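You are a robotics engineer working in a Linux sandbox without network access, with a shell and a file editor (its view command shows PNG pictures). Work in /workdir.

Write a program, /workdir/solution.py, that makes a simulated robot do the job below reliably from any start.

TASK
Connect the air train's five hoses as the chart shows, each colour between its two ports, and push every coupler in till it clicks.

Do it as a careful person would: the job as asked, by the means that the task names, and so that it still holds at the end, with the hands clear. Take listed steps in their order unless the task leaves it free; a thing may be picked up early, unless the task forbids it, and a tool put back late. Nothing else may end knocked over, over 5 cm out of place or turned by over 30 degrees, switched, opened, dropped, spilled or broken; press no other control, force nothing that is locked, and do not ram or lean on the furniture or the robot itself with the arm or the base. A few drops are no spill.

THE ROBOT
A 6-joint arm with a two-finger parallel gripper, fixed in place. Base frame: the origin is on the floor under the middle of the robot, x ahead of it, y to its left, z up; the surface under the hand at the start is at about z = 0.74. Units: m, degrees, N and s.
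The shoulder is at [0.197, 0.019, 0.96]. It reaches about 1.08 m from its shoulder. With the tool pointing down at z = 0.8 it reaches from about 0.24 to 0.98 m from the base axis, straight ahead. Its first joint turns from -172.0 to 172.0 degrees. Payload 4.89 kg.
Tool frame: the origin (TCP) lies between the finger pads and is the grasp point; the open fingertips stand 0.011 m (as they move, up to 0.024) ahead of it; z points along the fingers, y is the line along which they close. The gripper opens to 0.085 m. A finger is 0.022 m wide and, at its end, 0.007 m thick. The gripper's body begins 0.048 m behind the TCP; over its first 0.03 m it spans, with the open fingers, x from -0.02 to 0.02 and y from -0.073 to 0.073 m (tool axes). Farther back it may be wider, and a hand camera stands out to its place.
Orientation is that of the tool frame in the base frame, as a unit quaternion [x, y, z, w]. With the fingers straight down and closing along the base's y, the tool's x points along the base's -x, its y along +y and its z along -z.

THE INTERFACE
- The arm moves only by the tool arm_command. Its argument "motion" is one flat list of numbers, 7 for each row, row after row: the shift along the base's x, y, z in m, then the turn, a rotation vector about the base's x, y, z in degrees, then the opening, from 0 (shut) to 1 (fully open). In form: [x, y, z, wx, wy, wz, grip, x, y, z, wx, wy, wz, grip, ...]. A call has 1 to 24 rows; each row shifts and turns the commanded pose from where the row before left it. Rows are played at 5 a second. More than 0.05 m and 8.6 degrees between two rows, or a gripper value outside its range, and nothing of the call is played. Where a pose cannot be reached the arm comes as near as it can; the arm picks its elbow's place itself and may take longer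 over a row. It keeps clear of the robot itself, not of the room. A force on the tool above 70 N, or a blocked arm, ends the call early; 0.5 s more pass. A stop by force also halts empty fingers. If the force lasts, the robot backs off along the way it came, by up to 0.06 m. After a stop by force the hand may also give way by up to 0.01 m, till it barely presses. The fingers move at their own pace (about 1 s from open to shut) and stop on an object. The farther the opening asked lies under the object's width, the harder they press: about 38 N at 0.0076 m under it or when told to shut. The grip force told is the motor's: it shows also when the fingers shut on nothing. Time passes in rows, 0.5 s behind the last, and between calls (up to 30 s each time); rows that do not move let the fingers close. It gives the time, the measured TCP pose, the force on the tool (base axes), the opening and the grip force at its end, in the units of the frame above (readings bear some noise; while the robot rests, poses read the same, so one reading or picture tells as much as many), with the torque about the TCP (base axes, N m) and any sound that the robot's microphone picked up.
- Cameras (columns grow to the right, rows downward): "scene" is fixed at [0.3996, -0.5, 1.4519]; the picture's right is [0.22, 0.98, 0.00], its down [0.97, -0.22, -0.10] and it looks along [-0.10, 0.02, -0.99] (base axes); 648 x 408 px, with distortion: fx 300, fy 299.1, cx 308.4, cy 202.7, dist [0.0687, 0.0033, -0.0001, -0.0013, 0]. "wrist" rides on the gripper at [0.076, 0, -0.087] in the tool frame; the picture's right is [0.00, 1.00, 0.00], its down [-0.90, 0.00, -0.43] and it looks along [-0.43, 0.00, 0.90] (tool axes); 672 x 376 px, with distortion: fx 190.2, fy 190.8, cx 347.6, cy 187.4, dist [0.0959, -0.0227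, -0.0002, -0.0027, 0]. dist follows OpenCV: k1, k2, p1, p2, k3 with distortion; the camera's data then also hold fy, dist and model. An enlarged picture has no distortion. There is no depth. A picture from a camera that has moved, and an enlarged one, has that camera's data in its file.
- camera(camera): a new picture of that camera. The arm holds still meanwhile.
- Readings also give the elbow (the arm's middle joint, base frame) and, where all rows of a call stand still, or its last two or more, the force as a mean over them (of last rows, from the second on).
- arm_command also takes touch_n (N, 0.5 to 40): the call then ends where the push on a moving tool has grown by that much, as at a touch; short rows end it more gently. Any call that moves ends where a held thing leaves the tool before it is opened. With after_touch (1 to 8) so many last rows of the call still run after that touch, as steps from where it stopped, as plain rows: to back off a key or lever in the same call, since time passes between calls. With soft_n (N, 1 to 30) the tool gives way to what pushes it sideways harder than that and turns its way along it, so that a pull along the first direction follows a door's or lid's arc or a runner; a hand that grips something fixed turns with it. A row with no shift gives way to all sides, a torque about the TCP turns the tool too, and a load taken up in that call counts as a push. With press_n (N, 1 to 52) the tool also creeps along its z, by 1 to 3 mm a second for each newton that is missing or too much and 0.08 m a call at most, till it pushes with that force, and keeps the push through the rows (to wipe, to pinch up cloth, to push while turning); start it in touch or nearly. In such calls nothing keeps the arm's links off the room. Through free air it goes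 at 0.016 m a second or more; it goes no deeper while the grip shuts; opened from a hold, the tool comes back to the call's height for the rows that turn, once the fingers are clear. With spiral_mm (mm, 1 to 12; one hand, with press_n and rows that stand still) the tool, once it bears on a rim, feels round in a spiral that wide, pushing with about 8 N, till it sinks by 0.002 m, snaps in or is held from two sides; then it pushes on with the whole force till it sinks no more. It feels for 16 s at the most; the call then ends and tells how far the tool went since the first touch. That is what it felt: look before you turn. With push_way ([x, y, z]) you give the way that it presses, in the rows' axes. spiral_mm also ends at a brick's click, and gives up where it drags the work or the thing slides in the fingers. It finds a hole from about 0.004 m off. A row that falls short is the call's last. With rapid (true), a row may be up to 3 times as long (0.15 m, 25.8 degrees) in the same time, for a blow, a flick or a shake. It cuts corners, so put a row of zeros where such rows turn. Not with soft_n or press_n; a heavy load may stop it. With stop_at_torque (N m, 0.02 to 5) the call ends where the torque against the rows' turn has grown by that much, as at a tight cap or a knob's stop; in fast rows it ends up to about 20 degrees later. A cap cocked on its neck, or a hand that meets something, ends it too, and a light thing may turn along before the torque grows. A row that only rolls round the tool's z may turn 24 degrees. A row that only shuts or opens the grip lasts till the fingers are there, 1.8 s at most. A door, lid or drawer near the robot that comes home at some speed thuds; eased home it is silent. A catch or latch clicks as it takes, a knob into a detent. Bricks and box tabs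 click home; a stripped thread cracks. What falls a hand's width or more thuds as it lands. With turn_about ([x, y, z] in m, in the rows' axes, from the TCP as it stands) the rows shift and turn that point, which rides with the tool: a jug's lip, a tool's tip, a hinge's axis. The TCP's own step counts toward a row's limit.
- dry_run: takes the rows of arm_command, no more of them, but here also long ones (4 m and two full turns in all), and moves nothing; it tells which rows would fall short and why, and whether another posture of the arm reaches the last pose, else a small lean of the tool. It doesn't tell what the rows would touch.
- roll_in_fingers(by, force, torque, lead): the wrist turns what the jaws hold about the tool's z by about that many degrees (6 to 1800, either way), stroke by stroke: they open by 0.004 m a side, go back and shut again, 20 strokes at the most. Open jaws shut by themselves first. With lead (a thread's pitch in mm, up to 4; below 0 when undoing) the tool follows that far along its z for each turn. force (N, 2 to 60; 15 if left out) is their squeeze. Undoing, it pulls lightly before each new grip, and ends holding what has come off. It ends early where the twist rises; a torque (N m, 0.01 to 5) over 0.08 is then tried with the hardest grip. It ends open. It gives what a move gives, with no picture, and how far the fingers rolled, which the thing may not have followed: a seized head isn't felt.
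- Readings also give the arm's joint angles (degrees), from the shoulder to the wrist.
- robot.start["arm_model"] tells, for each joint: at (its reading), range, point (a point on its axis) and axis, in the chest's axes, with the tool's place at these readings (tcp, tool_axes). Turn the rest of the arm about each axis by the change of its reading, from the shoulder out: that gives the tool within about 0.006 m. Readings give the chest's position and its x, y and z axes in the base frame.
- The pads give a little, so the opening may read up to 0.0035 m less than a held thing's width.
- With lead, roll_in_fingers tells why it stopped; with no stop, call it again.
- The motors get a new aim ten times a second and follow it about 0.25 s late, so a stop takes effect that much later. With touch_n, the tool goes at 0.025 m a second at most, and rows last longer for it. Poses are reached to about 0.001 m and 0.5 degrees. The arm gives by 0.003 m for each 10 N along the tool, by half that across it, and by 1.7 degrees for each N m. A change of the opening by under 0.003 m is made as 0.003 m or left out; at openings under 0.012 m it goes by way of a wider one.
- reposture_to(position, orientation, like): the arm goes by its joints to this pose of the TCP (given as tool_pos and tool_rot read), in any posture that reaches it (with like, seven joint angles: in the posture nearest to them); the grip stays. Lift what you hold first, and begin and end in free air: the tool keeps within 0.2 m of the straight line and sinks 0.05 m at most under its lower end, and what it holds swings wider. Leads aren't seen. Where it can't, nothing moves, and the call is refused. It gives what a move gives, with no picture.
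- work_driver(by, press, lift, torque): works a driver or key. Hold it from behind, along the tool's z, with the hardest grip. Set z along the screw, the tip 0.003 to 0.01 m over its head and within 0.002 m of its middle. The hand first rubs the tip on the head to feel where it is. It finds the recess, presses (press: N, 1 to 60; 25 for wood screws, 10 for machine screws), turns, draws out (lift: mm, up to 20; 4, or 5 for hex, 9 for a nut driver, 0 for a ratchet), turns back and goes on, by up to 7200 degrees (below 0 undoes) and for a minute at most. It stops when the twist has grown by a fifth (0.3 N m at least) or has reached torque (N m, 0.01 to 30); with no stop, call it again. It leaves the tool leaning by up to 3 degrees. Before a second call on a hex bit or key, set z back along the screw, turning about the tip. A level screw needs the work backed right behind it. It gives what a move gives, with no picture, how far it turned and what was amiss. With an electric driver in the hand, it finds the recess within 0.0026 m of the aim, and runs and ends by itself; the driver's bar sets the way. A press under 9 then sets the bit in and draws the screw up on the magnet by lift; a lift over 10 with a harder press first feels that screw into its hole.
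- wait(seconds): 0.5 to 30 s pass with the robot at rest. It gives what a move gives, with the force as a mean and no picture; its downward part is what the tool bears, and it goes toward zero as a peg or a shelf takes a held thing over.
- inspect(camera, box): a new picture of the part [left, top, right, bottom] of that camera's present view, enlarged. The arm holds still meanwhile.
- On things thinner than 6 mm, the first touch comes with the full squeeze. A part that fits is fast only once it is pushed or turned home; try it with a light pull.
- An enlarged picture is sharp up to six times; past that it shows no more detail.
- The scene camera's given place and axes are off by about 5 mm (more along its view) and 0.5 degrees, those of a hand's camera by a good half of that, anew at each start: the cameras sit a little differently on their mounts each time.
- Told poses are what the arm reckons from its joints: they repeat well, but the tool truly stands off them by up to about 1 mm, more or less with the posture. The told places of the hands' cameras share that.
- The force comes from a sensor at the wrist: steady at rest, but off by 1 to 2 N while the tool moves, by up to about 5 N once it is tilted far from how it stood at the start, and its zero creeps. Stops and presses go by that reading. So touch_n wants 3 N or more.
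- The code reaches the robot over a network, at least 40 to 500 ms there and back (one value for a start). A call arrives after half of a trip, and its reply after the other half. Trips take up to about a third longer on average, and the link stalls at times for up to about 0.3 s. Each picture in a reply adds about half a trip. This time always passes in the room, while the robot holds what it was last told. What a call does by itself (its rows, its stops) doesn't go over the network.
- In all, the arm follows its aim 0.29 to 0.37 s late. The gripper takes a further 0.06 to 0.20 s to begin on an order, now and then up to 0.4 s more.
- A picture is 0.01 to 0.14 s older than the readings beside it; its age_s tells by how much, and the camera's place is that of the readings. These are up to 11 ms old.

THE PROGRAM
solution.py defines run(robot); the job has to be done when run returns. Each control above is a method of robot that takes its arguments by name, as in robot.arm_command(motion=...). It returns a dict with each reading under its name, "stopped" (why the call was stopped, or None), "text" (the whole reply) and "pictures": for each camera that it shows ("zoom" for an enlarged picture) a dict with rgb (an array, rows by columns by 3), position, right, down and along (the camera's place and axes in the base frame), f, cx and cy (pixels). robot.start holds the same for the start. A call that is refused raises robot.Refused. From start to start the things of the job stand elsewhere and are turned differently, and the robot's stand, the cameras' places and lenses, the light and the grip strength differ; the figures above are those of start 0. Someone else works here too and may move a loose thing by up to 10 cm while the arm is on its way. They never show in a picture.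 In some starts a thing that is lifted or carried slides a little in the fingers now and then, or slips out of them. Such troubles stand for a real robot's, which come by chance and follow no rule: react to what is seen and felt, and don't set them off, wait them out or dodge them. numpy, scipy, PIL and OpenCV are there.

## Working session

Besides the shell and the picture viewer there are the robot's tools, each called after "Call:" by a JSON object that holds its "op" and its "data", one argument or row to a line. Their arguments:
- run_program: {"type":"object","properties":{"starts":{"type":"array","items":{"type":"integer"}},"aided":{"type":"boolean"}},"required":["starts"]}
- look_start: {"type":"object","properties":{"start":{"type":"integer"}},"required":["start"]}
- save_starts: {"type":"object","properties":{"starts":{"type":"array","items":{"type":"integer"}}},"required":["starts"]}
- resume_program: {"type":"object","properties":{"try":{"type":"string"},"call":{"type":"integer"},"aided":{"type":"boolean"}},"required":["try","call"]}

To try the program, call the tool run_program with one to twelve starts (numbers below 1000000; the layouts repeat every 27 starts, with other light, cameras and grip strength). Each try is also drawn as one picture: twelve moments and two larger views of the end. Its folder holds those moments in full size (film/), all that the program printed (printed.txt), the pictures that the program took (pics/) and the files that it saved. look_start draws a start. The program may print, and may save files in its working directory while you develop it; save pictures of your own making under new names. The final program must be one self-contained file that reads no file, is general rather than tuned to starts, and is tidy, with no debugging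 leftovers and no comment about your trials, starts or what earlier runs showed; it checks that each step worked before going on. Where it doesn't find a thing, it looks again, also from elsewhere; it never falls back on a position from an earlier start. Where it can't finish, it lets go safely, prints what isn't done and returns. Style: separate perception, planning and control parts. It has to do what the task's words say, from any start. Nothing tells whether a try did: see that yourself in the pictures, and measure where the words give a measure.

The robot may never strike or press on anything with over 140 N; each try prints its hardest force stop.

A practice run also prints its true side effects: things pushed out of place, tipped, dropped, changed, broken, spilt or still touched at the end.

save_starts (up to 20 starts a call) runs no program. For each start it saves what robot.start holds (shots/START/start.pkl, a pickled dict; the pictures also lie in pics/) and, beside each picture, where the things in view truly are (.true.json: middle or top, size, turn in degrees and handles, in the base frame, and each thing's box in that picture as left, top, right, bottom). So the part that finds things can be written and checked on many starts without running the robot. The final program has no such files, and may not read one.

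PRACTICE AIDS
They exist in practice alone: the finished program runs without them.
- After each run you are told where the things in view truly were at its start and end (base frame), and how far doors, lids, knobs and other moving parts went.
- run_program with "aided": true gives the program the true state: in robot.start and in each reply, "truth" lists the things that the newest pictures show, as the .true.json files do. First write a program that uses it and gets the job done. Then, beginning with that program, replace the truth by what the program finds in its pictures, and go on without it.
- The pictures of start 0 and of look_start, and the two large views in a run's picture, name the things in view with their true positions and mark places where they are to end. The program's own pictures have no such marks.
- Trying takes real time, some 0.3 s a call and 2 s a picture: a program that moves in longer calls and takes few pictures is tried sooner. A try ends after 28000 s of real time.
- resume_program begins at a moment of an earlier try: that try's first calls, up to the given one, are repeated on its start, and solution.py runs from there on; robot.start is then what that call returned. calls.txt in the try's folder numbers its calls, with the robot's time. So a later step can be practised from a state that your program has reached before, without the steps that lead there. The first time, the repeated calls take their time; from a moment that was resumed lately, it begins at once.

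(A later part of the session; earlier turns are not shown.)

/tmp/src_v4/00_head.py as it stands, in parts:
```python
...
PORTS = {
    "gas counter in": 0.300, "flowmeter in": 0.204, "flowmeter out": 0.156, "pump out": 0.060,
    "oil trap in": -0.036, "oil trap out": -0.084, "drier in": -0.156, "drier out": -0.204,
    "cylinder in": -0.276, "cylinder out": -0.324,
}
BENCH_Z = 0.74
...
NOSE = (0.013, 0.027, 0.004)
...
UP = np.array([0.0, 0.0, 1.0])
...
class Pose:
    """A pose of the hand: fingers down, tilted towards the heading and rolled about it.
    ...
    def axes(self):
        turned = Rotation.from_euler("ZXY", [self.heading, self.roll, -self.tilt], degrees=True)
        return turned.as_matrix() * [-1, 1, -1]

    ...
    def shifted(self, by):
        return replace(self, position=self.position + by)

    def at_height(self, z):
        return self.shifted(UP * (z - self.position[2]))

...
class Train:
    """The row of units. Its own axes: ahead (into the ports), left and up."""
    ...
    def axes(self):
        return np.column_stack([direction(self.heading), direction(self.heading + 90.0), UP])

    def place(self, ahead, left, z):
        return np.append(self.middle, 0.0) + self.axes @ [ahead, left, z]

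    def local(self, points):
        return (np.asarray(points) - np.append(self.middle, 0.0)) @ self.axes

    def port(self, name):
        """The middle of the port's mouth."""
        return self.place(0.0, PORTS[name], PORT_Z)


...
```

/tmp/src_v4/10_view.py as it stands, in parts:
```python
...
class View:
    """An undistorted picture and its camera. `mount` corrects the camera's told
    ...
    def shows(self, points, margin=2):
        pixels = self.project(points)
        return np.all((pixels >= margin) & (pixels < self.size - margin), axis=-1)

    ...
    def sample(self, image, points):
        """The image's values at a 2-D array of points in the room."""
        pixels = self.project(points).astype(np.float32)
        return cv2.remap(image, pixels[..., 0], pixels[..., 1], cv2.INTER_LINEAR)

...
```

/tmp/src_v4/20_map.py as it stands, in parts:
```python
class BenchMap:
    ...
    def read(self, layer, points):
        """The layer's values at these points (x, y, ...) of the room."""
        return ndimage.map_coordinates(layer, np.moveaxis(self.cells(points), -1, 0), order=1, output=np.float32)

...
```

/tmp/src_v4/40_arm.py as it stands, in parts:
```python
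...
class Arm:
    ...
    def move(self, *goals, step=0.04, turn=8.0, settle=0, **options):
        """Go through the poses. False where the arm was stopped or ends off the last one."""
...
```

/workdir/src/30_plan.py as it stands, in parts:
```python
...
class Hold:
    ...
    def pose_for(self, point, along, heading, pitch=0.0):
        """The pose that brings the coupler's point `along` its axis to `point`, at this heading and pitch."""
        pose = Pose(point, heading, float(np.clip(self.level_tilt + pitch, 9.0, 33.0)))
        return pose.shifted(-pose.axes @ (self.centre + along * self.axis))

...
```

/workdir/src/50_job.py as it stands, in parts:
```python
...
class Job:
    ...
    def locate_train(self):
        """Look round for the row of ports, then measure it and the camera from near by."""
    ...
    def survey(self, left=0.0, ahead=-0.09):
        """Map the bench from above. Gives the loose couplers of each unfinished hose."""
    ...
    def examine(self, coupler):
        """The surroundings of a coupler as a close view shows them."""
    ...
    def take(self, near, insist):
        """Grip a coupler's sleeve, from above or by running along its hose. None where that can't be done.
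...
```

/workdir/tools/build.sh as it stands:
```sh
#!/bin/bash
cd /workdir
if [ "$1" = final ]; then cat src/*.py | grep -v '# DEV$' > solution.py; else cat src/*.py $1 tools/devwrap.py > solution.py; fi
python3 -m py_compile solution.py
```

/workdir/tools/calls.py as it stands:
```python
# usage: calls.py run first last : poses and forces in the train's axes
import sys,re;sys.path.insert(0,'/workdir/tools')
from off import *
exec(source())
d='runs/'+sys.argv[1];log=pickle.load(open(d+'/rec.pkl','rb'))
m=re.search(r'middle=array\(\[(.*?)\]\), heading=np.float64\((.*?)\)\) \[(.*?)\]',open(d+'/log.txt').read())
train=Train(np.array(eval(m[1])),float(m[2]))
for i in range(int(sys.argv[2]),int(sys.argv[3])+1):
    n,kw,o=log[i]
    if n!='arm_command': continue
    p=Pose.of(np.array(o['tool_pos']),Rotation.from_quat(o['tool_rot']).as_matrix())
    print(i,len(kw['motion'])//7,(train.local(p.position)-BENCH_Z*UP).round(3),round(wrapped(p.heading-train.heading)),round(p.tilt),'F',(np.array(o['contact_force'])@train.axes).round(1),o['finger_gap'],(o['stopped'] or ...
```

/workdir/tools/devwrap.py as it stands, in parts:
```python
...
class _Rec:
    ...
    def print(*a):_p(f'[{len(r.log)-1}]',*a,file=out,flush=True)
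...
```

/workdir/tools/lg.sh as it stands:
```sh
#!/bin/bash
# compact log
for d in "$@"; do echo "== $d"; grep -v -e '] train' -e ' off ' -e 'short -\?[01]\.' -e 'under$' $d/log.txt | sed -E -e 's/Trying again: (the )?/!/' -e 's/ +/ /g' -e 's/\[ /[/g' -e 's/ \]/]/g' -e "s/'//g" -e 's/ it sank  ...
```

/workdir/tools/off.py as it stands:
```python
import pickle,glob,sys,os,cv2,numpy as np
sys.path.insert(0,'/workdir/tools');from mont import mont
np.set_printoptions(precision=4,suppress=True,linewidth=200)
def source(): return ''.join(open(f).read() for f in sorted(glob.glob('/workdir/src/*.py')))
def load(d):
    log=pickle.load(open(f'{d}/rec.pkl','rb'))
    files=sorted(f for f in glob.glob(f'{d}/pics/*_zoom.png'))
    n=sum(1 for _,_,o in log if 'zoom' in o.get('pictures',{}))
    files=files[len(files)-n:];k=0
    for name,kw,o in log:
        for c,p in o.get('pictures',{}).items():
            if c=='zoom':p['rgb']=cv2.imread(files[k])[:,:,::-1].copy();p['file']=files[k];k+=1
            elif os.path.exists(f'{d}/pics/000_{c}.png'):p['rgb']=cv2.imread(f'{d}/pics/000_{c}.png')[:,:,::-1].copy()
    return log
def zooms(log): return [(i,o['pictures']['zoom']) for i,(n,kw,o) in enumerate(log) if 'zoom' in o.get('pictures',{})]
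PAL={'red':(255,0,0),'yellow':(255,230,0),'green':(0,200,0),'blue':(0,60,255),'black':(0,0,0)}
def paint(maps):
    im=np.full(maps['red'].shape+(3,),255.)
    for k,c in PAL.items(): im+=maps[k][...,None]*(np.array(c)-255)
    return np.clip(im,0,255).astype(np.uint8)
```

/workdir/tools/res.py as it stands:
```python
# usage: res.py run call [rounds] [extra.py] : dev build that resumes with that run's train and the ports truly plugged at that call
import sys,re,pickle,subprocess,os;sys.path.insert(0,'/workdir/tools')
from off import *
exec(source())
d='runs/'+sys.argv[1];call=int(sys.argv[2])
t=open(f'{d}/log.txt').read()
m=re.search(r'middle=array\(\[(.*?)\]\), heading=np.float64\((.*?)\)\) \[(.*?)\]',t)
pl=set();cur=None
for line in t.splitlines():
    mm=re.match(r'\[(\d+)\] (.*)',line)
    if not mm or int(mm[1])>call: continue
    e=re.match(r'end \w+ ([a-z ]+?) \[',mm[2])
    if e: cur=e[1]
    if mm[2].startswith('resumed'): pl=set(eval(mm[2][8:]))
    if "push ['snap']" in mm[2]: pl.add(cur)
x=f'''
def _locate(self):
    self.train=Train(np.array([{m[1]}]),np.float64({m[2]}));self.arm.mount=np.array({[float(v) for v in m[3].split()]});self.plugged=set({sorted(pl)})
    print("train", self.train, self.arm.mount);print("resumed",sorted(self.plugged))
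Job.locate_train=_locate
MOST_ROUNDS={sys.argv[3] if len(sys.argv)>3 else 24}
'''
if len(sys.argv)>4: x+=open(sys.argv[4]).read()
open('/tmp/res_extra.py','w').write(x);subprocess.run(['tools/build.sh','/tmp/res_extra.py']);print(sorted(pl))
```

```bash
cd /workdir; sed -i 's/(end|lost)/(end|lost|anew)/' tools/lg.sh; tools/lg.sh runs/023_start{3,12,20,8} | cut -c1-330
```

```text
== runs/023_start3

[15] blue flowmeter in [-0.27 -0.04] 60 0.91 rrbbggyykk | direct 0.79 | aim [-0.15 -0.01] 0.72 | h -3.4 11.8 0.69 | OK
[35] blue drier out [-0.15 -0.01] -45 0.93 rrbggyyk | tight 0.78 | short 8.7 | spread 6.7 | h -0.6 21.3 0.54 | OK
[56] yellow oil trap in [-0.20 -0.01] 75 0.74 rrggyykk | draw to [-0.25 -0.00] 87 | hose 3 [-0.21 -0.03]
[69] yellow oil trap in [-0.25 -0.00] 83 0.98 rrggyykk | direct 0.87 | aim [-0.20 -0.28] 0.0 | h -3. 16.1 0.92 | OK
[90] yellow cylinder out [-0.2 -0.21] -67 0.98 rrggykk | direct 0.88 | h -1.7 15.5 0.92 | OK
[106] red pump out [-0.08 -0.01] -105 0.97 rrggkk | direct 0.86 | under blue | aim [-0.18 -0.18] 0.04 | h -0.9 11.7 0.7 | push [snap, thud, thud] [15.8 0.9 3.1]
[126] red drier in [-0.17 -0.16] -75 0.94 rgg | direct 0.81 | h -1.2 19.9 0.55 | OK
[143] green cylinder in [-0.07 0.16] -112 0.89 gg | rake [-0.04 0.18]
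[152] green cylinder in [-0.13 0.17] -127 0.92 gg | direct 0.82 | aim [-0.27 -0.00] 0.7 | h -1.3 13.1 0.71 | OK
[172] green flowmeter out [-0.27 -0.04] 68 0.95 g | draw to [-0.21 -0.07] 53 | hose 6 [-0.28 -0.09] | short 6.0 | spread 1.4 | short 5.7 | spread 3.5 | short 6.3 | spread 4.3 | short 6.5 | spread 4.2 | short 6.5 | spread 4.0 | !fingers came down on something.
[204] green flowmeter out [-0.26 -0.05] 83 0.95 g
[206] anew green cylinder in | aim [-0.24 -0.00] 0.8 | h -4.4 12.0 0.7 | OK
[226] green flowmeter out [-0.22 -0.05] 60 0.92 g | draw to [-0.27 -0.01] 72 | hose 3 [-0.23 -0.08]
[239] green flowmeter out [-0.28 -0.02] 83 0.96 g | direct 0.81 | h -2.3 13.3 0.71 | OK | port cylinder out -2.0 0.93 | port cylinder out -2.0 0.92 | port oil trap in -2.0 0.93 | Not done: black to gas counter in, black to oil trap out. | cpu 64.0
== runs/023_start12

[15] blue drier out [-0.25 -0.03] 75 0.95 rrbbggyykk | direct 0.79 | aim [-0.26 0.06] 0.07 | h -2.5 12.6 0.68 | OK
[35] blue flowmeter in [-0.22 0.04] 75 0.95 rrbggyykk | direct 0.79 | h -2.7 11.1 0.68 | OK
[51] yellow oil trap in [-0.07 -0.09] 60 0.98 rrggyykk | direct 0.88 | aim [-0.20 -0.28] 0.0 | h -2.5 15.7 0.92 | OK
[72] yellow cylinder out [-0.17 -0.26] -60 0.99 rrggykk | direct 0.88 | h 1.7 11.3 0.9 | OK
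[88] black gas counter in [-0.22 0.20] -75 0.9 rrggkk | direct 0.86 | under yellow | aim [-0.24 0.03] 0.04 | h -1.4 10.5 0.79 | OK
[108] black oil trap out [-0.21 0.06] -75 0.96 rrggk | direct 0.85 | rise stopped 0.09 stopped in row 7: the held thing left the tool; the commanded pose is now the measured one | !black coupler slipped out.
[119] black oil trap out [-0.18 0.07] -68 0.93 rrggk | direct 0.84 | h -1.4 10.2 0.79 | OK
[135] red drier in [-0.15 0.04] -120 0.94 rrgg | !there is no room to take the red hose.
[144] red drier in [-0.15 0.04] -120 0.94 rrgg | draw to [-0.25 0.05] -144 | !there is no room to take the red hose.
[153] red drier in [-0.15 0.04] -120 0.95 rrgg | !there is no room to take the red hose.
[160] red pump out [-0.13 0.01] -128 0.93 rrgg | draw to [-0.27 0.03] -161 | hose 16 [-0.10 0.10]
[175] green cylinder in [-0.05 -0.06] -75 0.86 rrgg | hose 30 [-0.10 0.09] | tow [-0.15 0.27 0.77]
[190] green cylinder in [-0.08 0.01] -75 0.93 rrgg | direct 0.84 | under red black blue | aim [-0.20 -0.02] 0.08 | h -1.5 12.5 0.7 | OK
[210] green flowmeter out [-0.20 -0.07] 60 0.96 rrg | direct 0.83 | rise stopped 0.19 stopped in row 18: the held thing left the tool; the commanded pose is now the measured one | !green coupler slipped out.
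[221] green flowmeter out [-0.15 -0.04] 60 0.95 rrg | direct 0.81 | h -2.8 14.8 0.63 | OK
[237] red drier in [-0.3 0.17] 135 0.94 rr | direct 0.83 | aim [-0.27 0.11] 0.13 | h -2.4 10.0 0.69 | OK
[257] red pump out [-0.20 -0.07] 60 0.97 r | direct 0.83 | h -1.5 14.8 0.64 | OK | All five hoses are connected and clicked home. | cpu 35.6
== runs/023_start20

[15] yellow cylinder out [-0.15 -0.05] 60 0.99 rrbbggyykk | direct 0.87 | aim [-0.17 -0.08] 0.04 | h -2. 17.8 0.93 | OK
[35] yellow oil trap in [-0.17 -0.17] 90 0.97 rrbbggykk | direct 0.87 | h -3.5 13.6 0.92 | OK
[52] green flowmeter out [-0.09 0.05] -60 0.96 rrbbggkk | tight 0.85 | aim [-0.20 -0.09] 0.0 | h -2.8 9.2 0.71 | OK
[72] green cylinder in [-0.09 0.02] -60 0.94 rrbbgkk | direct 0.83 | h -3.4 12.3 0.66 | OK
[89] red drier in [-0.02 -0.11] -23 0.93 rrbbkk | tight 0.83 | short 14.3 | spread 9.3 | short 12.0 | spread 8.9 | short 7.3 | spread 5.8 | under green black yellow | aim [-0.20 0.09] 0.0 | h -2.2 12.6 0.66 | OK
[125] red pump out [-0.16 0.00] 52 0.96 rbbkk | direct 0.81 | h -0.6 15.7 0.61 | OK
[141] blue drier out [-0.21 -0.14] 105 0.93 bbkk | tight 0.87 | under yellow black | aim [-0.16 0.02] 0.23 | h -2.3 12.8 0.65 | OK
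[161] blue flowmeter in [-0.16 0.04] 45 0.91 bk | draw to [-0.20 0.06] 57 | hose 33 [-0.27 -0.10]
[176] blue flowmeter in [-0.24 0.07] 75 0.95 bk | direct 0.77 | h -0.3 14.9 0.64 | OK
[191] black oil trap out [-0.25 -0.06] 15 0.86 k | draw to [-0.27 -0.13] 0 | hose 3 [-0.28 -0.07] | port cylinder out -2.0 0.92 | Not done: black to gas counter in, black to oil trap out. | cpu 73.5
== runs/023_start8

[15] blue drier out [-0.22 -0.05] 53 0.88 rrbbggyykk | direct 0.77 | aim [-0.23 0.05] 0.03 | h -0.6 10.5 0.69 | OK
[35] blue flowmeter in [-0.20 0.03] 68 0.91 rrbggyykk | direct 0.76 | h 0.4 13.1 0.68 | OK
[51] yellow oil trap in [-0.10 -0.09] 105 0.98 rrggyykk | direct 0.88 | under blue | aim [-0.20 -0.28] 0.0 | h -1.2 15.3 0.92 | OK
[71] yellow cylinder out [-0.18 -0.25] -67 0.98 rrggykk | direct 0.87 | h -3.4 15.8 0.92 | OK
[87] red drier in [-0.15 0.00] -105 0.97 rrggkk | direct 0.82 | under blue | aim [-0.24 0.11] 0.04 | h -2.5 10.3 0.69 | OK
[107] red pump out [-0.23 0.10] 83 0.97 rggkk | direct 0.82 | h -0.7 9.5 0.72 | OK
[123] green flowmeter out [-0.05 0.13] -67 0.91 ggkk | direct 0.81 | under blue | aim [-0.13 -0.05] 0.1 | h -2.2 11.4 0.67 | OK
[144] green cylinder in [-0.17 0.06] -67 0.89 gkk | draw to [-0.24 0.05] -85 | hose 3 [-0.18 0.09]
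[157] green cylinder in [-0.25 0.05] -90 0.96 gkk | direct 0.82 | h -4. 13.3 0.64 | OK
[174] black oil trap out [-0.27 0.16] -97 0.91 kk | direct 0.85 | aim [-0.20 0.16] 0.02 | h -2.9 4.1 0.8 | OK
[194] black gas counter in [-0.18 0.14] 68 0.89 k | direct 0.84 | h -0.8 13.1 0.77 | OK | All five hoses are connected and clicked home. | cpu 26.0
```

```bash
cd /workdir; python3 tools/seq.py runs/023_start3 /tmp/s3.png 3; python3 tools/seq.py runs/023_start20 /tmp/s20.png 3
```

```text
(no output)
```

View /tmp/s3.png

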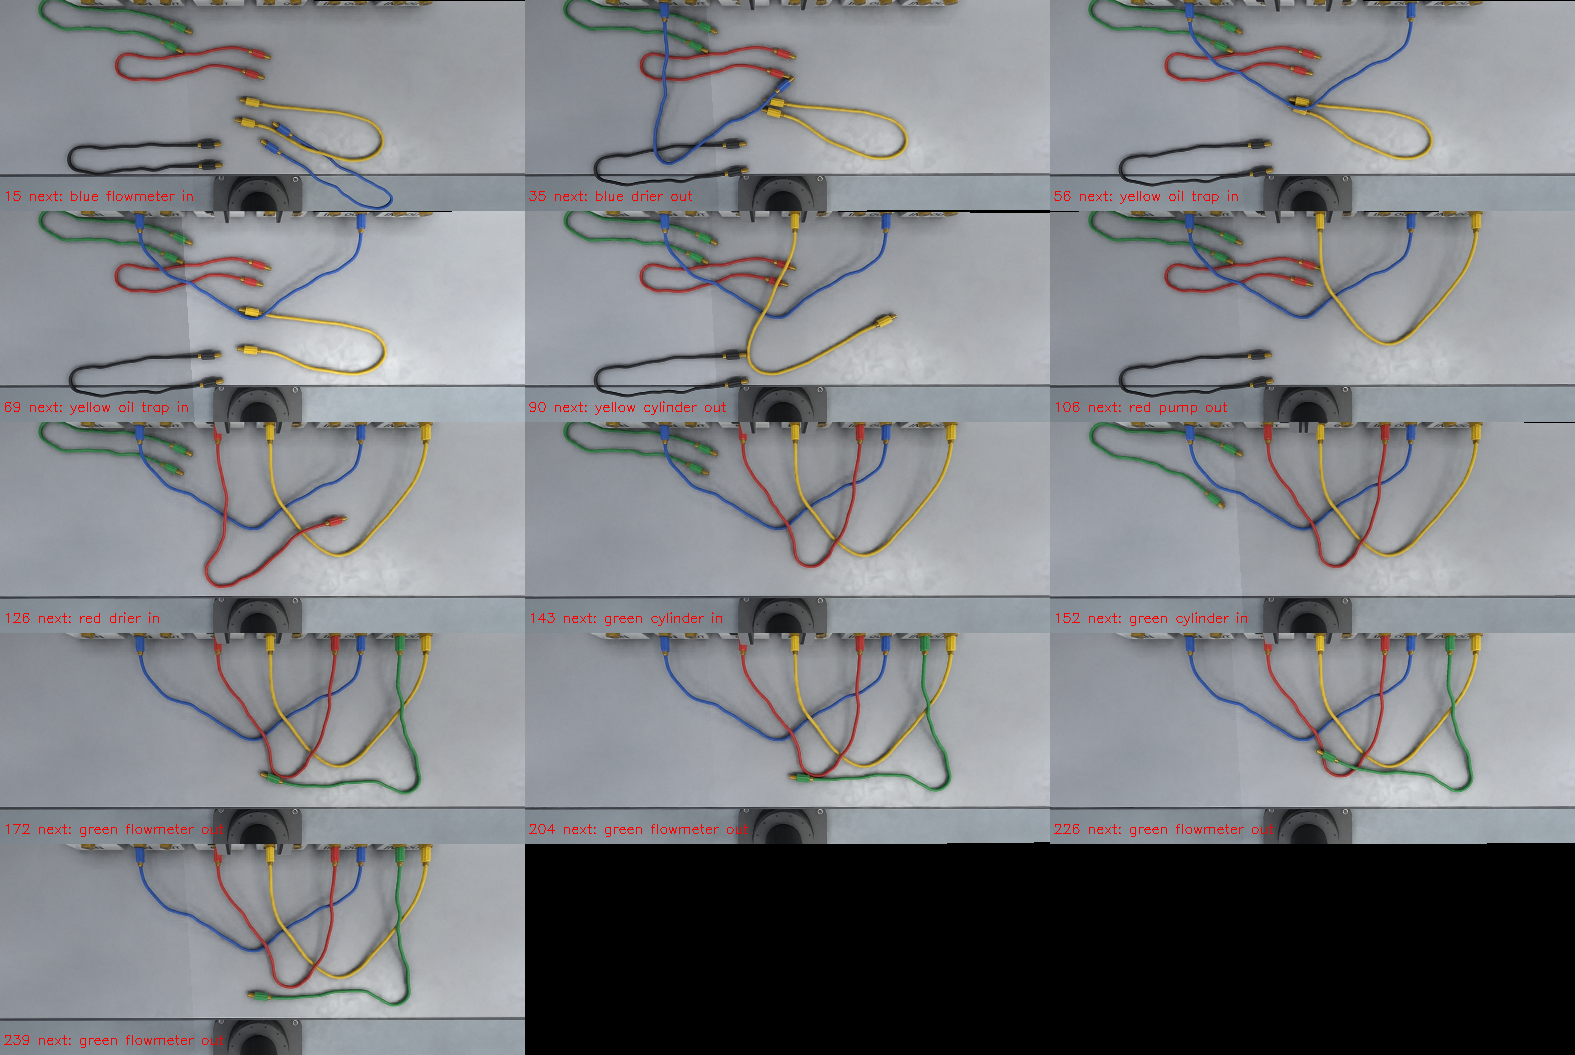

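View /tmp/s20.png

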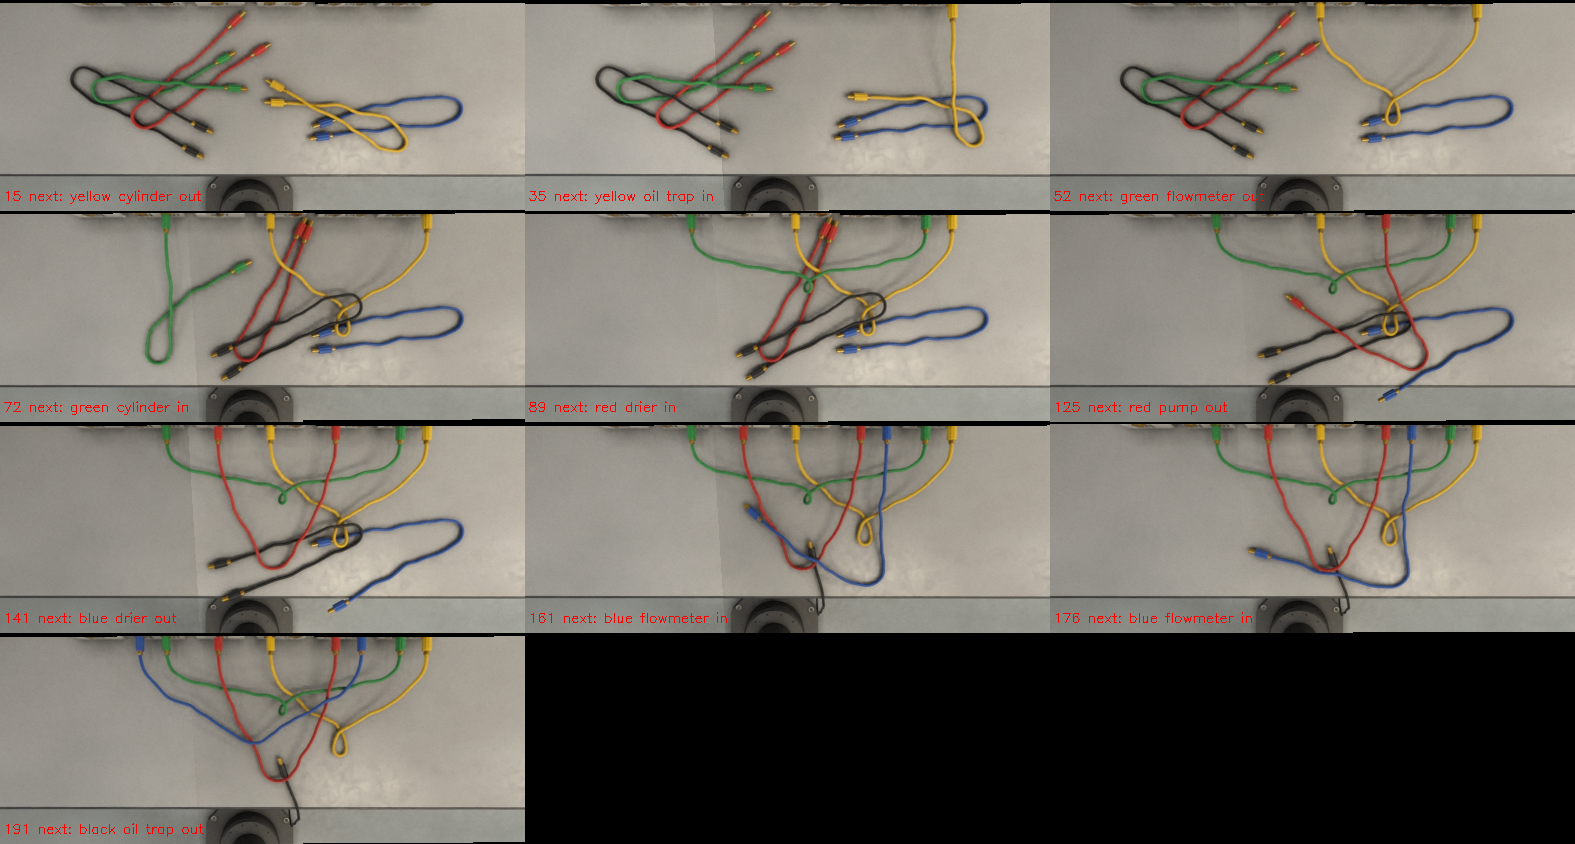

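```bash
cd /workdir; cat > tools/ortho.py <<'E'
# usage: ortho.py run call out.png a0 a1 l0 l1 [cell] : ortho picture of the survey that ends at this call
import sys,re;sys.path.insert(0,'/workdir/tools')
from off import *
exec(source())
def setup(d):
    log=load(d);t=open(f'{d}/log.txt').read()
    m=re.search(r'middle=array\(\[(.*?)\]\), heading=np.float64\((.*?)\)\) \[(.*?)\]',t)
    return log,Train(np.array(eval(m[1])),float(m[2])),np.array(m[3].split(),float),t
def ortho(vs,train,a0,a1,l0,l1,cell):
    a,l=np.meshgrid(np.arange(a1,a0,-cell),np.arange(l1,l0,-cell),indexing='ij')
    P=train.place(0,0,0)+np.stack([a,l,a*0+0.746],-1)@train.axes.T
    im=np.zeros(a.shape+(3,),np.uint8)
    for v in vs[::-1]:
        s=v.shows(P);im[s]=v.sample(v.picture['rgb'],P)[s]
    return np.ascontiguousarray(im[:,:,::-1])
if __name__=='__main__':
    log,train,mount,t=setup(sys.argv[1]);i=int(sys.argv[2])
    vs=[View(log[k][2]['pictures']['zoom'],mount) for k in (i-1,i) if 'zoom' in log[k][2].get('pictures',{})]
    cv2.imwrite(sys.argv[3],ortho(vs,train,*map(float,sys.argv[4:8]),float(sys.argv[8]) if len(sys.argv)>8 else 0.0005))
E
python3 tools/ortho.py runs/023_start20 52 /tmp/o.png -0.33 -0.02 -0.08 0.4 0.0005; python3 tools/calls.py runs/023_start20 52 66 | cut -c1-170
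```

```text
Traceback (most recent call last):
  File "/workdir/tools/calls.py", line 5, in <module>
    d='runs/'+sys.argv[1];log=pickle.load(open(d+'/rec.pkl','rb'))
                                          ~~~~^^^^^^^^^^^^^^^^^^^
FileNotFoundError: [Errno 2] No such file or directory: 'runs/runs/023_start20/rec.pkl'
```

View /tmp/o.png

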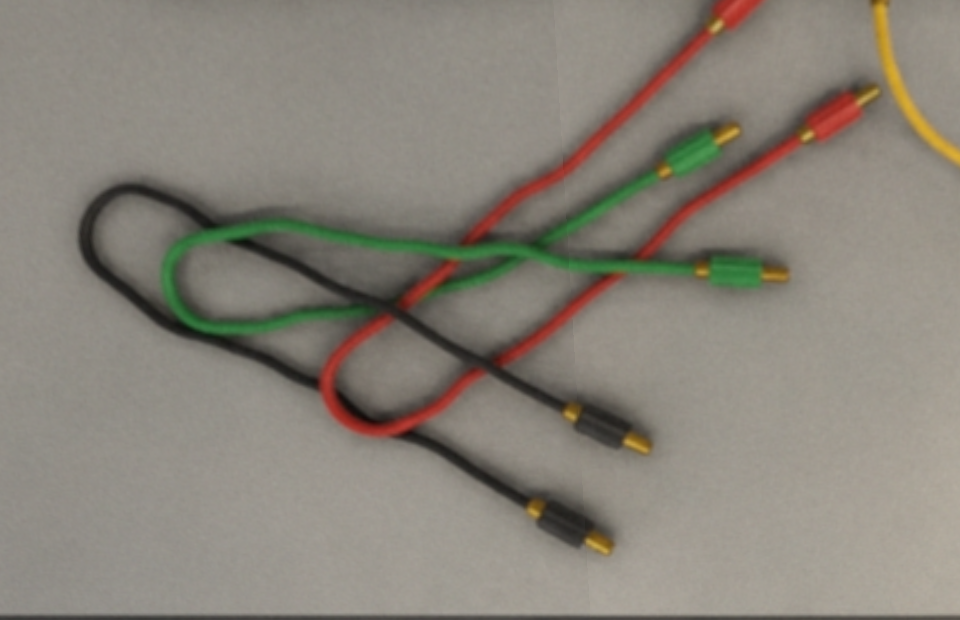

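```bash
cd /workdir; ls shots | tr '\n' ' '; ls shots/3 shots/3/pics; python3 - <<'E'
import json,glob
t=json.load(open(glob.glob('shots/20/pics/*scene.true.json')[0]))
t=t if isinstance(t,list) else t.get('things',t)
for x in t: print({k:(v if k!='corners' else len(v)) for k,v in x.items()}) if 'green' in x['name'] or 'hose' not in x['name'] and 'coupler' not in x['name'] else 0
E
```

```text
0 1 10 11 12 13 14 15 16 17 18 19 2 20 21 22 23 24 25 26 3 4 5 6 7 8 9 shots/3:
pics
start.pkl

shots/3/pics:
000_scene.json
000_scene.png
000_scene.true.json
000_wrist.json
000_wrist.png
000_wrist.true.json
{'name': 'green hose', 'centre': [0.574, -0.32, 0.748], 'corners': 4, 'top_z': 0.754, 'box': [198, 174, 254, 222]}
{'name': 'green coupler', 'centre': [0.457, -0.43, 0.747], 'size': [0.015, 0.015, 0.047], 'yaw': 131.0, 'tilt': 90, 'foot_top_z': [0.739, 0.756], 'box': [244, 221, 254, 233]}
{'name': 'green coupler', 'centre': [0.515, -0.458, 0.748], 'size': [0.015, 0.015, 0.047], 'yaw': 145.0, 'tilt': 94, 'foot_top_z': [0.738, 0.759], 'box': [254, 209, 268, 215]}
```

```bash
cd /workdir; python3 - <<'E'
import json,glob,cv2,numpy as np
ims=[]
for s in range(27):
    im=cv2.imread(f'shots/{s}/pics/000_scene.png')
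    t=json.load(open(f'shots/{s}/pics/000_scene.true.json'));t=t if isinstance(t,list) else t.get('things',t)
    b=np.array([x['box'] for x in t if 'hose' in x['name'] or 'coupler' in x['name']])
    x0,y0=np.maximum(b[:,:2].min(0)-6,0);x1,y1=b[:,2:].max(0)+6
    c=im[y0:y1,x0:x1];k=min(395/c.shape[1],250/c.shape[0])
    c=cv2.resize(c,None,fx=k,fy=k,interpolation=cv2.INTER_CUBIC);o=np.zeros((252,398,3),np.uint8);o[:c.shape[0],:c.shape[1]]=c
    cv2.putText(o,str(s),(3,18),0,0.6,(0,0,255),2);ims.append(o)
ims.append(ims[0]*0)
cv2.imwrite('/tmp/all.png',np.vstack([np.hstack(ims[k:k+4]) for k in range(0,28,4)]))
E
```

```text
Traceback (most recent call last):
  File "<stdin>", line 6, in <module>
KeyError: 'box'
```

View /tmp/all.png

```text
The path /tmp/all.png does not exist. Please provide a valid path.
```

```bash
cd /workdir; python3 - <<'E'
import json,glob,cv2,numpy as np
ims=[]
for s in range(27):
    im=cv2.imread(f'shots/{s}/pics/000_scene.png')
    t=json.load(open(f'shots/{s}/pics/000_scene.true.json'));t=t if isinstance(t,list) else t.get('things',t)
    b=np.array([x['box'] for x in t if ('hose' in x['name'] or 'coupler' in x['name']) and 'box' in x])
    x0,y0=np.maximum(b[:,:2].min(0)-6,0);x1,y1=b[:,2:].max(0)+6
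    c=im[y0:y1,x0:x1];k=min(395/c.shape[1],250/c.shape[0])
    c=cv2.resize(c,None,fx=k,fy=k,interpolation=cv2.INTER_CUBIC);o=np.zeros((252,398,3),np.uint8);o[:c.shape[0],:c.shape[1]]=c
    cv2.putText(o,str(s),(3,18),0,0.6,(0,0,255),2);ims.append(o)
ims.append(ims[0]*0)
cv2.imwrite('/tmp/all.png',np.vstack([np.hstack(ims[k:k+4]) for k in range(0,28,4)]))
E
```

```text
(no output)
```

View /tmp/all.png

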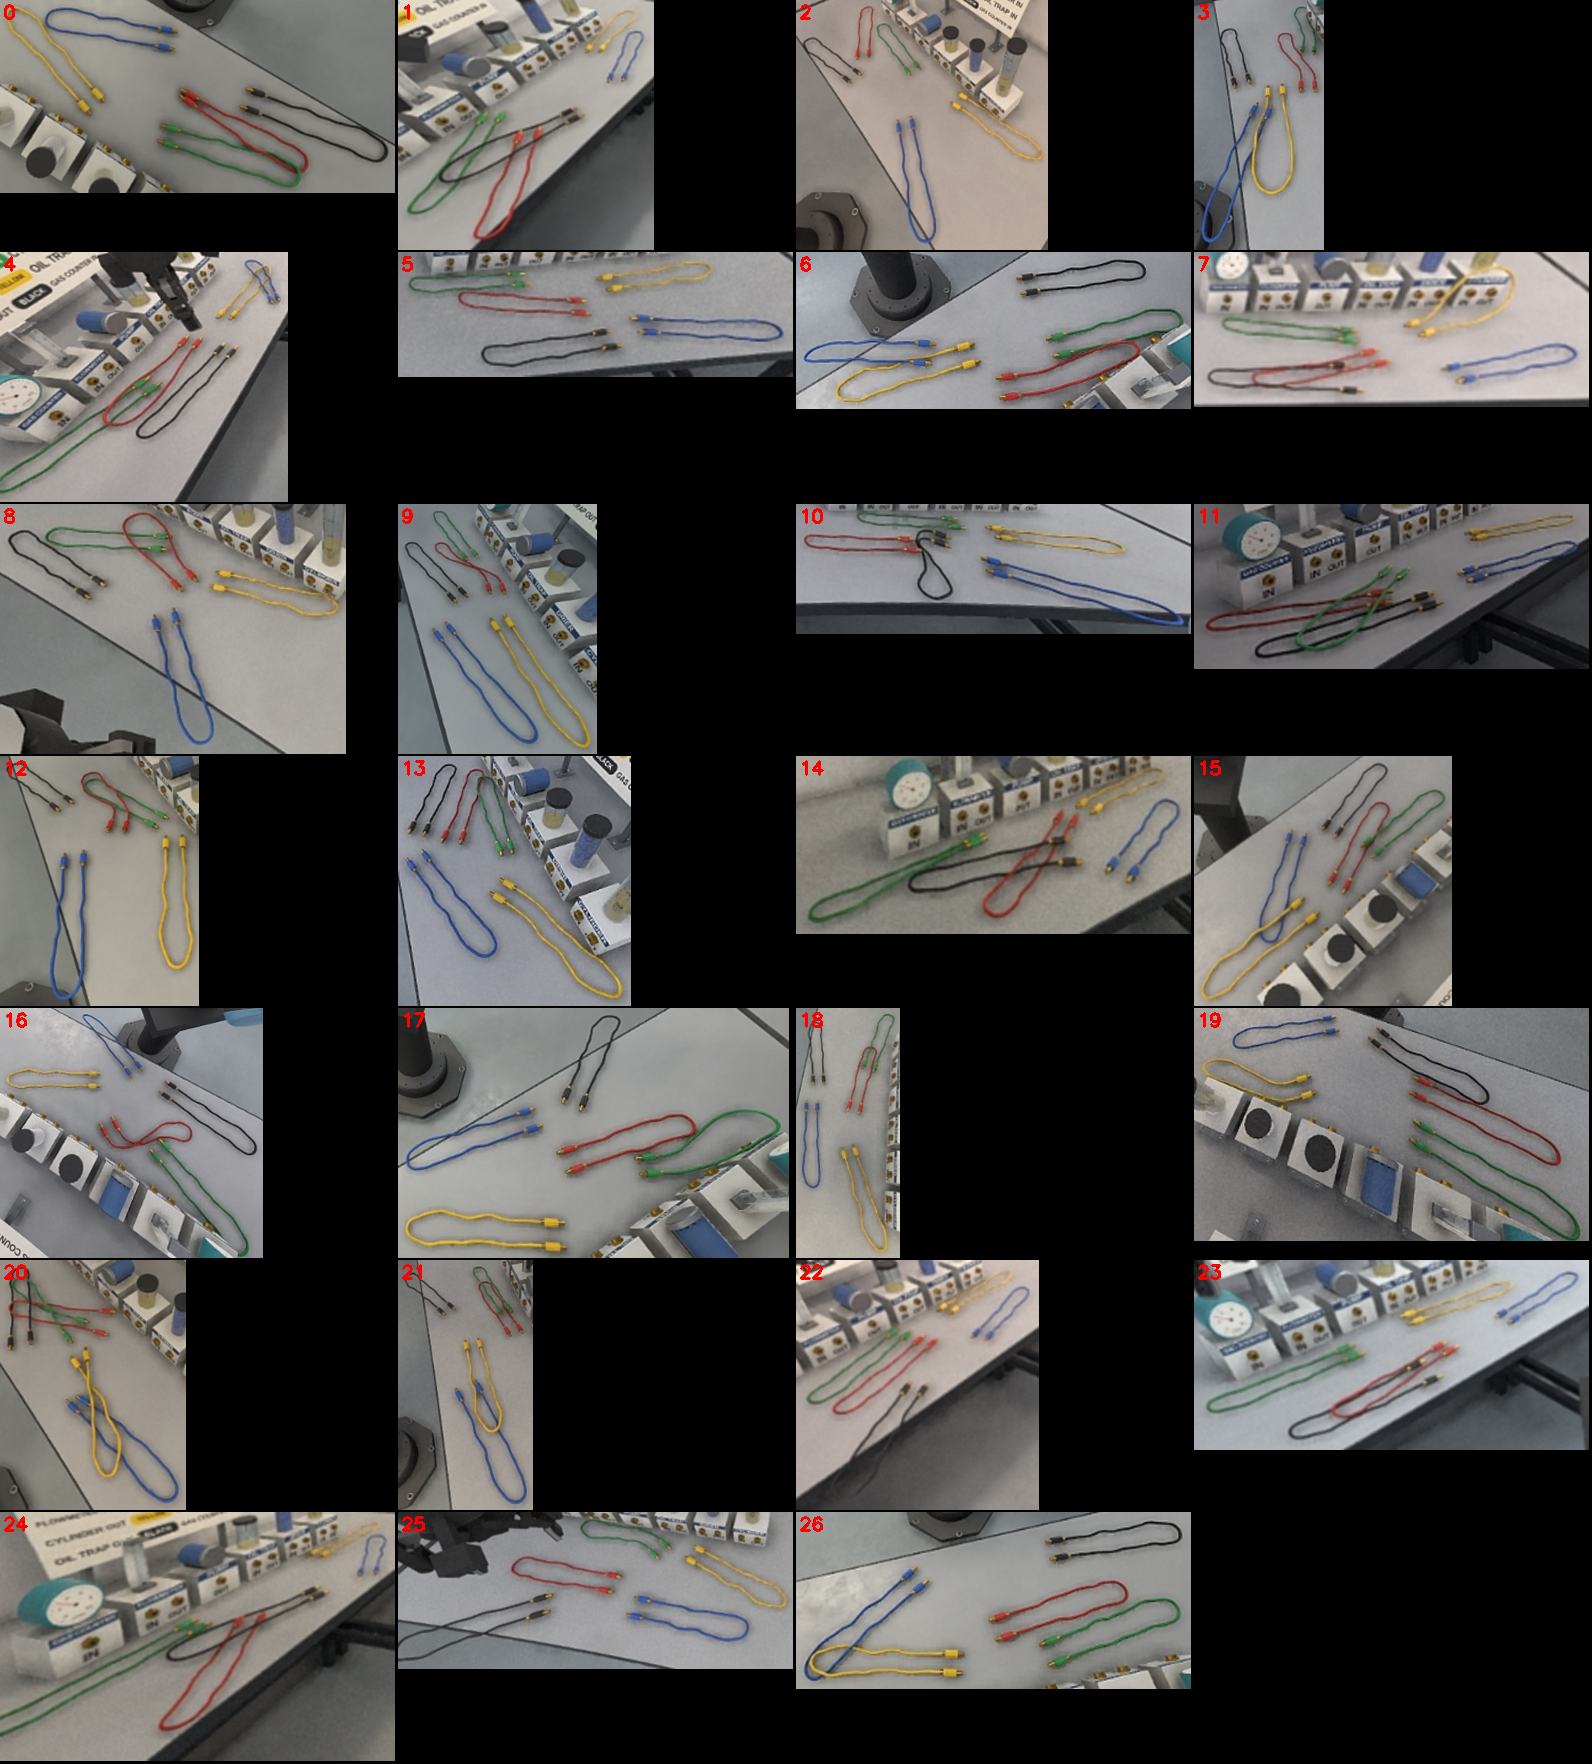

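```bash
cd /workdir; cat runs/022_start2/log.txt | cut -c1-200 | head -30; python3 - <<'E'
import json,glob
t=json.load(open(glob.glob('shots/2/pics/*scene.true.json')[0]))
t=t if isinstance(t,list) else t.get('things',t)
for x in t: print(x) if 'blue' in x['name'] else 0
E
```

```text
[0] train Train(middle=array([ 0.5802, -0.5249]), heading=np.float64(-44.9940635268756)) [-0.0008  0.0013  0.0012 -0.001  -0.004   0.0005]
[0] resumed []
[5]    direct 0.76
[7]    short 0.1
[12] drier out (-0.22, 0.05) top True [-0.17  0.05  0.62] [('rear', [-0.24, -0.02, 0.36]), ([-0.23, 0.05, 0.07], 2)]
[14]    [-0.17  0.05  0.55] [('rear', [-0.26, -0.04, 0.29]), ([-0.22, 0.06, 0.02], 6)]
[16]    [-0.13 -0.05  0.48] [('rear', [-0.24, -0.14, 0.22]), ([-0.22, 0.05, 0.02], 38)]
[18]    [-0.1  -0.12  0.4 ] [('rear', [-0.22, 0.02, 0.02]), ([-0.22, 0.04, 0.01], 65)]
[20]    [-0.08 -0.17  0.3 ] [('rear', [-0.22, 0.01, 0.01]), ([-0.22, 0.03, 0.01], 85)]
[22]    [-0.09 -0.2   0.19] [('rear', [-0.25, -0.26, 0.02]), ([-0.23, 0.03, 0.01], 90)]
[24]   end [-0.06 -0.2   0.06] [('rear', [-0.34, -0.23, 0.0]), ([-0.2, 0.01, 0.01], 90)]
[28] drier out (-0.22, 0.05) top True [-0.17  0.05  0.62] [('rear', [-0.24, -0.01, 0.36]), ([-0.22, 0.07, 0.07], 5)]
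[35]   end [-0.06 -0.2   0.06] [('rear', [-0.34, -0.22, 0.0]), ([-0.2, 0.02, 0.01], 90)]
[37]    off 3.7 0.4 [-0.48  1.41 -0.59] [-77.4, -13.2, 0.0, 89.8, 116.7, 68.1, -24.4]
[39] cylinder out (-0.24, -0.08) top True [-0.19 -0.08  0.62] [('rear', [-0.26, -0.13, 0.35]), ([-0.24, -0.02, 0.07], 9)]
[46]   end [-0.06 -0.32  0.06] [('rear', [-0.34, -0.32, 0.0]), ([-0.21, -0.08, 0.01], 90)]
[50] cylinder out (-0.15, -0.08) top True [-0.1  -0.08  0.62] [('rear', [-0.17, -0.14, 0.36]), ([-0.16, -0.07, 0.07], 3)]
[57]   end [-0.06 -0.32  0.06] [('rear', [-0.34, -0.33, 0.0]), ([-0.15, -0.13, 0.01], 90)]
[61] cylinder in (-0.26, -0.05) top True [-0.21 -0.05  0.62] [('rear', [-0.28, -0.11, 0.35]), ([-0.26, -0.03, 0.07], 4)]
[68]   end [-0.06 -0.28  0.06] [('rear', [-0.34, -0.31, 0.0]), ([-0.21, -0.07, 0.01], 90)]
[73] Not done: black to gas counter in, blue to flowmeter in, green to flowmeter out, red to pump out, yellow to oil trap in, black to oil trap out, red to drier in, blue to drier out, green to cylind
[73] cpu 3.2
{'name': 'blue hose', 'centre': [0.168, -0.536, 0.743], 'corners': [[0.053, -0.565, 0.743], [0.059, -0.596, 0.743], [0.303, -0.507, 0.747], [0.288, -0.468, 0.747]], 'top_z': 0.747, 'box': [254, 275, 291, 382]}
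{'name': 'blue coupler', 'centre': [0.308, -0.46, 0.747], 'size': [0.015, 0.015, 0.047], 'yaw': -71.0, 'tilt': 90, 'foot_top_z': [0.74, 0.755], 'box': [253, 266, 259, 280]}
{'name': 'blue coupler', 'centre': [0.323, -0.499, 0.747], 'size': [0.015, 0.015, 0.047], 'yaw': 111.0, 'tilt': 90, 'foot_top_z': [0.74, 0.755], 'box': [266, 262, 271, 276]}
```

```bash
cd /workdir; cat > /tmp/x5.py <<'E'
def _tell(self,colour,tag):
    r=self.arm.robot.camera(camera="scene")
    out=[];L=lambda p:(self.train.local(np.array(p))-BENCH_Z*UP)
    for t in r.get("truth",{}).get("things",[]) if isinstance(r.get("truth"),dict) else r.get("truth",[]):
        if t["name"]==colour+" coupler" and np.linalg.norm(np.array(t["centre"])-self.arm.pose.position)>0.035:
            out.append(L(t["centre"]).round(2).tolist())
        if t["name"]==colour+" hose":
            c=L(t["corners"]);out.append(("bend",c[c[:,1].argsort()][:2].round(2).tolist()))
    print(tag,L(self.arm.pose.position).round(2),out)
Job.tell=_tell
def _cycle(self,colour,hold,port,S,verbose,back=-0.21):
    arm,T=self.arm,self.train
    G=hold.pose_for(T.port(port)-0.032*T.axes[:,0],NOSE[1],T.heading)
    a=np.array([S[0]+0.05,S[1]]);b=np.array([back,PORTS[port]])
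    def at(share,z,tilt): return Pose(T.place(*(a+share*(b-a)),BENCH_Z+z),T.heading,tilt)
    arm.move(arm.pose.at_height(BENCH_Z+0.3),step=0.02)
    ok=arm.move(at(0,0.62,45),step=0.02,settle=5)
    for r,z,tilt in ((0.0,0.55,45),(0.4,0.48,40),(0.67,0.4,30),(0.9,0.3,20)):
        arm.move(at(r,z,tilt),step=0.02,settle=verbose)
        if verbose and z<0.5:self.tell(colour,"  ")
    for d,z in ((back+0.1,0.19),(back/2+0.06,0.12)):
        arm.move(G.shifted(d*T.axes[:,0]).at_height(BENCH_Z+z),step=0.02)
        if verbose:self.tell(colour,"  ")
    arm.move(G,step=0.02,settle=1);self.tell(colour,f"end {port} {S}")
Job.cycle=_cycle
def _work(self):
    loose=self.locate_train() or self.survey()
    c=max(loose["blue"],key=lambda c:self.train.local(c.centre)[0])
    hold=self.take(self.examine(c),True)
    self.cycle("blue",hold,"drier out",(-0.22,0.05),1)
    self.cycle("blue",hold,"cylinder out",(-0.15,-0.10),1)
    self.cycle("blue",hold,"cylinder out",(-0.26,-0.05),0)
    self.cycle("blue",hold,"cylinder in",(-0.12,-0.10),0)
    self.cycle("blue",hold,"cylinder in",(-0.20,-0.02),0)
Job.work=_work
Job.withdraw=lambda self:None
E
python3 tools/res.py 017_start2 12 3 /tmp/x5.py
```

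```text
[]
```

Call:
{"op": "resume_program", "data": {
  "try": "runs/017_start2",
  "call": 12,
  "aided": true
}}

```text
start 2: the program ran to its end; ended at 153 s after 74 calls; force stops 0; side effects: blue hose b is still touched; picture: runs/024_start2/film.png
truly, at the start (base frame, m): red hose middle [0.741, -0.227, 0.744]; red coupler middle [0.582, -0.244, 0.747], turned -78.0 degrees; red coupler middle [0.592, -0.284, 0.747], turned 105.0 degrees; blue hose middle [0.168, -0.536, 0.743]; blue coupler middle [0.308, -0.46, 0.747], turned -71.0 degrees; blue coupler middle [0.323, -0.499, 0.747], turned 111.0 degrees; green hose middle [0.654, -0.365, 0.744]; green coupler middle [0.518, -0.448, 0.747], turned 129.0 degrees; green coupler middle [0.544, -0.481, 0.747], turned -52.0 degrees; yellow hose middle [0.317, -0.776, 0.744]; yellow coupler middle [0.387, -0.634, 0.747], turned 167.0 degrees; yellow coupler middle [0.424, -0.656, 0.747], turned 153.0 degrees; black hose middle [0.577, -0.125, 0.744]; black coupler middle [0.47, -0.243, 0.747], turned 146.0 degrees; black coupler middle [0.505, -0.267, 0.747], turned -35.0 degrees
truly, at the end (base frame, m): red hose middle [0.741, -0.227, 0.744]; red coupler middle [0.582, -0.244, 0.747], turned -78.0 degrees; red coupler middle [0.592, -0.284, 0.747], turned 105.0 degrees; blue hose middle [0.237, -0.514, 0.752]; blue coupler middle [0.399, -0.405, 0.748], turned 106.0 degrees; blue coupler middle [0.346, -0.681, 0.783], turned 46.0 degrees; green hose middle [0.654, -0.365, 0.744]; green coupler middle [0.518, -0.448, 0.747], turned 129.0 degrees; green coupler middle [0.544, -0.481, 0.747], turned -52.0 degrees; yellow hose middle [0.317, -0.776, 0.744]; yellow coupler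 middle [0.387, -0.634, 0.747], turned 167.0 degrees; yellow coupler middle [0.424, -0.656, 0.747], turned 153.0 degrees; black hose middle [0.577, -0.125, 0.744]; black coupler middle [0.47, -0.243, 0.747], turned 146.0 degrees; black coupler middle [0.504, -0.266, 0.747], turned -36.0 degrees
to flowmeter in, green to flowmeter out, red to pump out, yellow to oil trap in, black to oil trap out, red to drier in, blue to drier out, green to cylinder in, yellow to cylinder out.
[73] cpu 3.8
```

```bash
cd /workdir; cat $(ls -d runs/024*)/log.txt | cut -c1-200 | tail -n +3 | head -30
```

```text
[5]    direct 0.77
[7]    short 0.0
[14]    [-0.19 -0.05  0.48] [('bend', [[-0.28, -0.11, 0.24], [-0.28, -0.11, 0.23]]), [-0.23, 0.1, 0.02]]
[16]    [-0.2  -0.12  0.4 ] [('bend', [[-0.31, -0.16, 0.15], [-0.2, -0.12, 0.38]]), [-0.23, 0.09, 0.01]]
[18]    [-0.21 -0.18  0.3 ] [('bend', [[-0.35, -0.19, 0.07], [-0.22, -0.18, 0.28]]), [-0.23, 0.08, 0.01]]
[20]    [-0.17 -0.2   0.19] [('bend', [[-0.36, -0.21, 0.03], [-0.19, -0.21, 0.17]]), [-0.24, 0.07, 0.01]]
[22]    [-0.11 -0.2   0.12] [('bend', [[-0.36, -0.21, -0.0], [-0.12, -0.2, 0.1]]), [-0.23, 0.05, 0.01]]
[24] end drier out (-0.22, 0.05) [-0.06 -0.2   0.06] [('bend', [[-0.33, -0.23, 0.0], [-0.08, -0.2, 0.04]]), [-0.23, 0.05, 0.01]]
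[29]    [-0.14 -0.19  0.48] [('bend', [[-0.26, -0.27, 0.24], [-0.26, -0.27, 0.23]]), [-0.17, -0.09, 0.02]]
[31]    [-0.17 -0.25  0.4 ] [('bend', [[-0.31, -0.32, 0.17], [-0.31, -0.31, 0.16]]), [-0.18, -0.1, 0.01]]
[33]    [-0.2 -0.3  0.3] [('bend', [[-0.35, -0.34, 0.08], [-0.35, -0.34, 0.07]]), [-0.18, -0.1, 0.01]]
[35]    [-0.17 -0.32  0.19] [('bend', [[-0.38, -0.34, 0.01], [-0.19, -0.33, 0.17]]), [-0.18, -0.11, 0.01]]
[37]    [-0.11 -0.32  0.12] [('bend', [[-0.36, -0.35, 0.0], [-0.12, -0.33, 0.1]]), [-0.18, -0.11, 0.01]]
[39] end cylinder out (-0.15, -0.1) [-0.06 -0.32  0.06] [('bend', [[-0.33, -0.36, 0.0], [-0.34, -0.33, 0.0]]), [-0.18, -0.12, 0.01]]
[50] end cylinder out (-0.26, -0.05) [-0.06 -0.32  0.06] [('bend', [[-0.32, -0.4, 0.0], [-0.34, -0.37, 0.0]]), [-0.26, -0.11, 0.01]]
[61] end cylinder in (-0.12, -0.1) [-0.06 -0.28  0.06] [('bend', [[-0.33, -0.33, 0.0], [-0.34, -0.3, 0.0]]), [-0.17, -0.09, 0.01]]
[64]    off 4.2 0.6 [-0.72  1.26 -0.41] [-67.1, -8.1, 0.0, 86.0, 120.2, 74.9, -16.1]
[73] end cylinder in (-0.2, -0.02) [-0.06 -0.28  0.06] [('bend', [[-0.33, -0.31, 0.0], [-0.35, -0.28, 0.0]]), [-0.21, -0.04, 0.01]]
[73] Not done: black to gas counter in, blue to flowmeter in, green to flowmeter out, red to pump out, yellow to oil trap in, black to oil trap out, red to drier in, blue to drier out, green to cylind
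[73] cpu 3.8
```

```bash
cd /workdir; python3 tools/seq.py runs/023_start12 /tmp/s12.png 3 80 260
```

```text
(no output)
```

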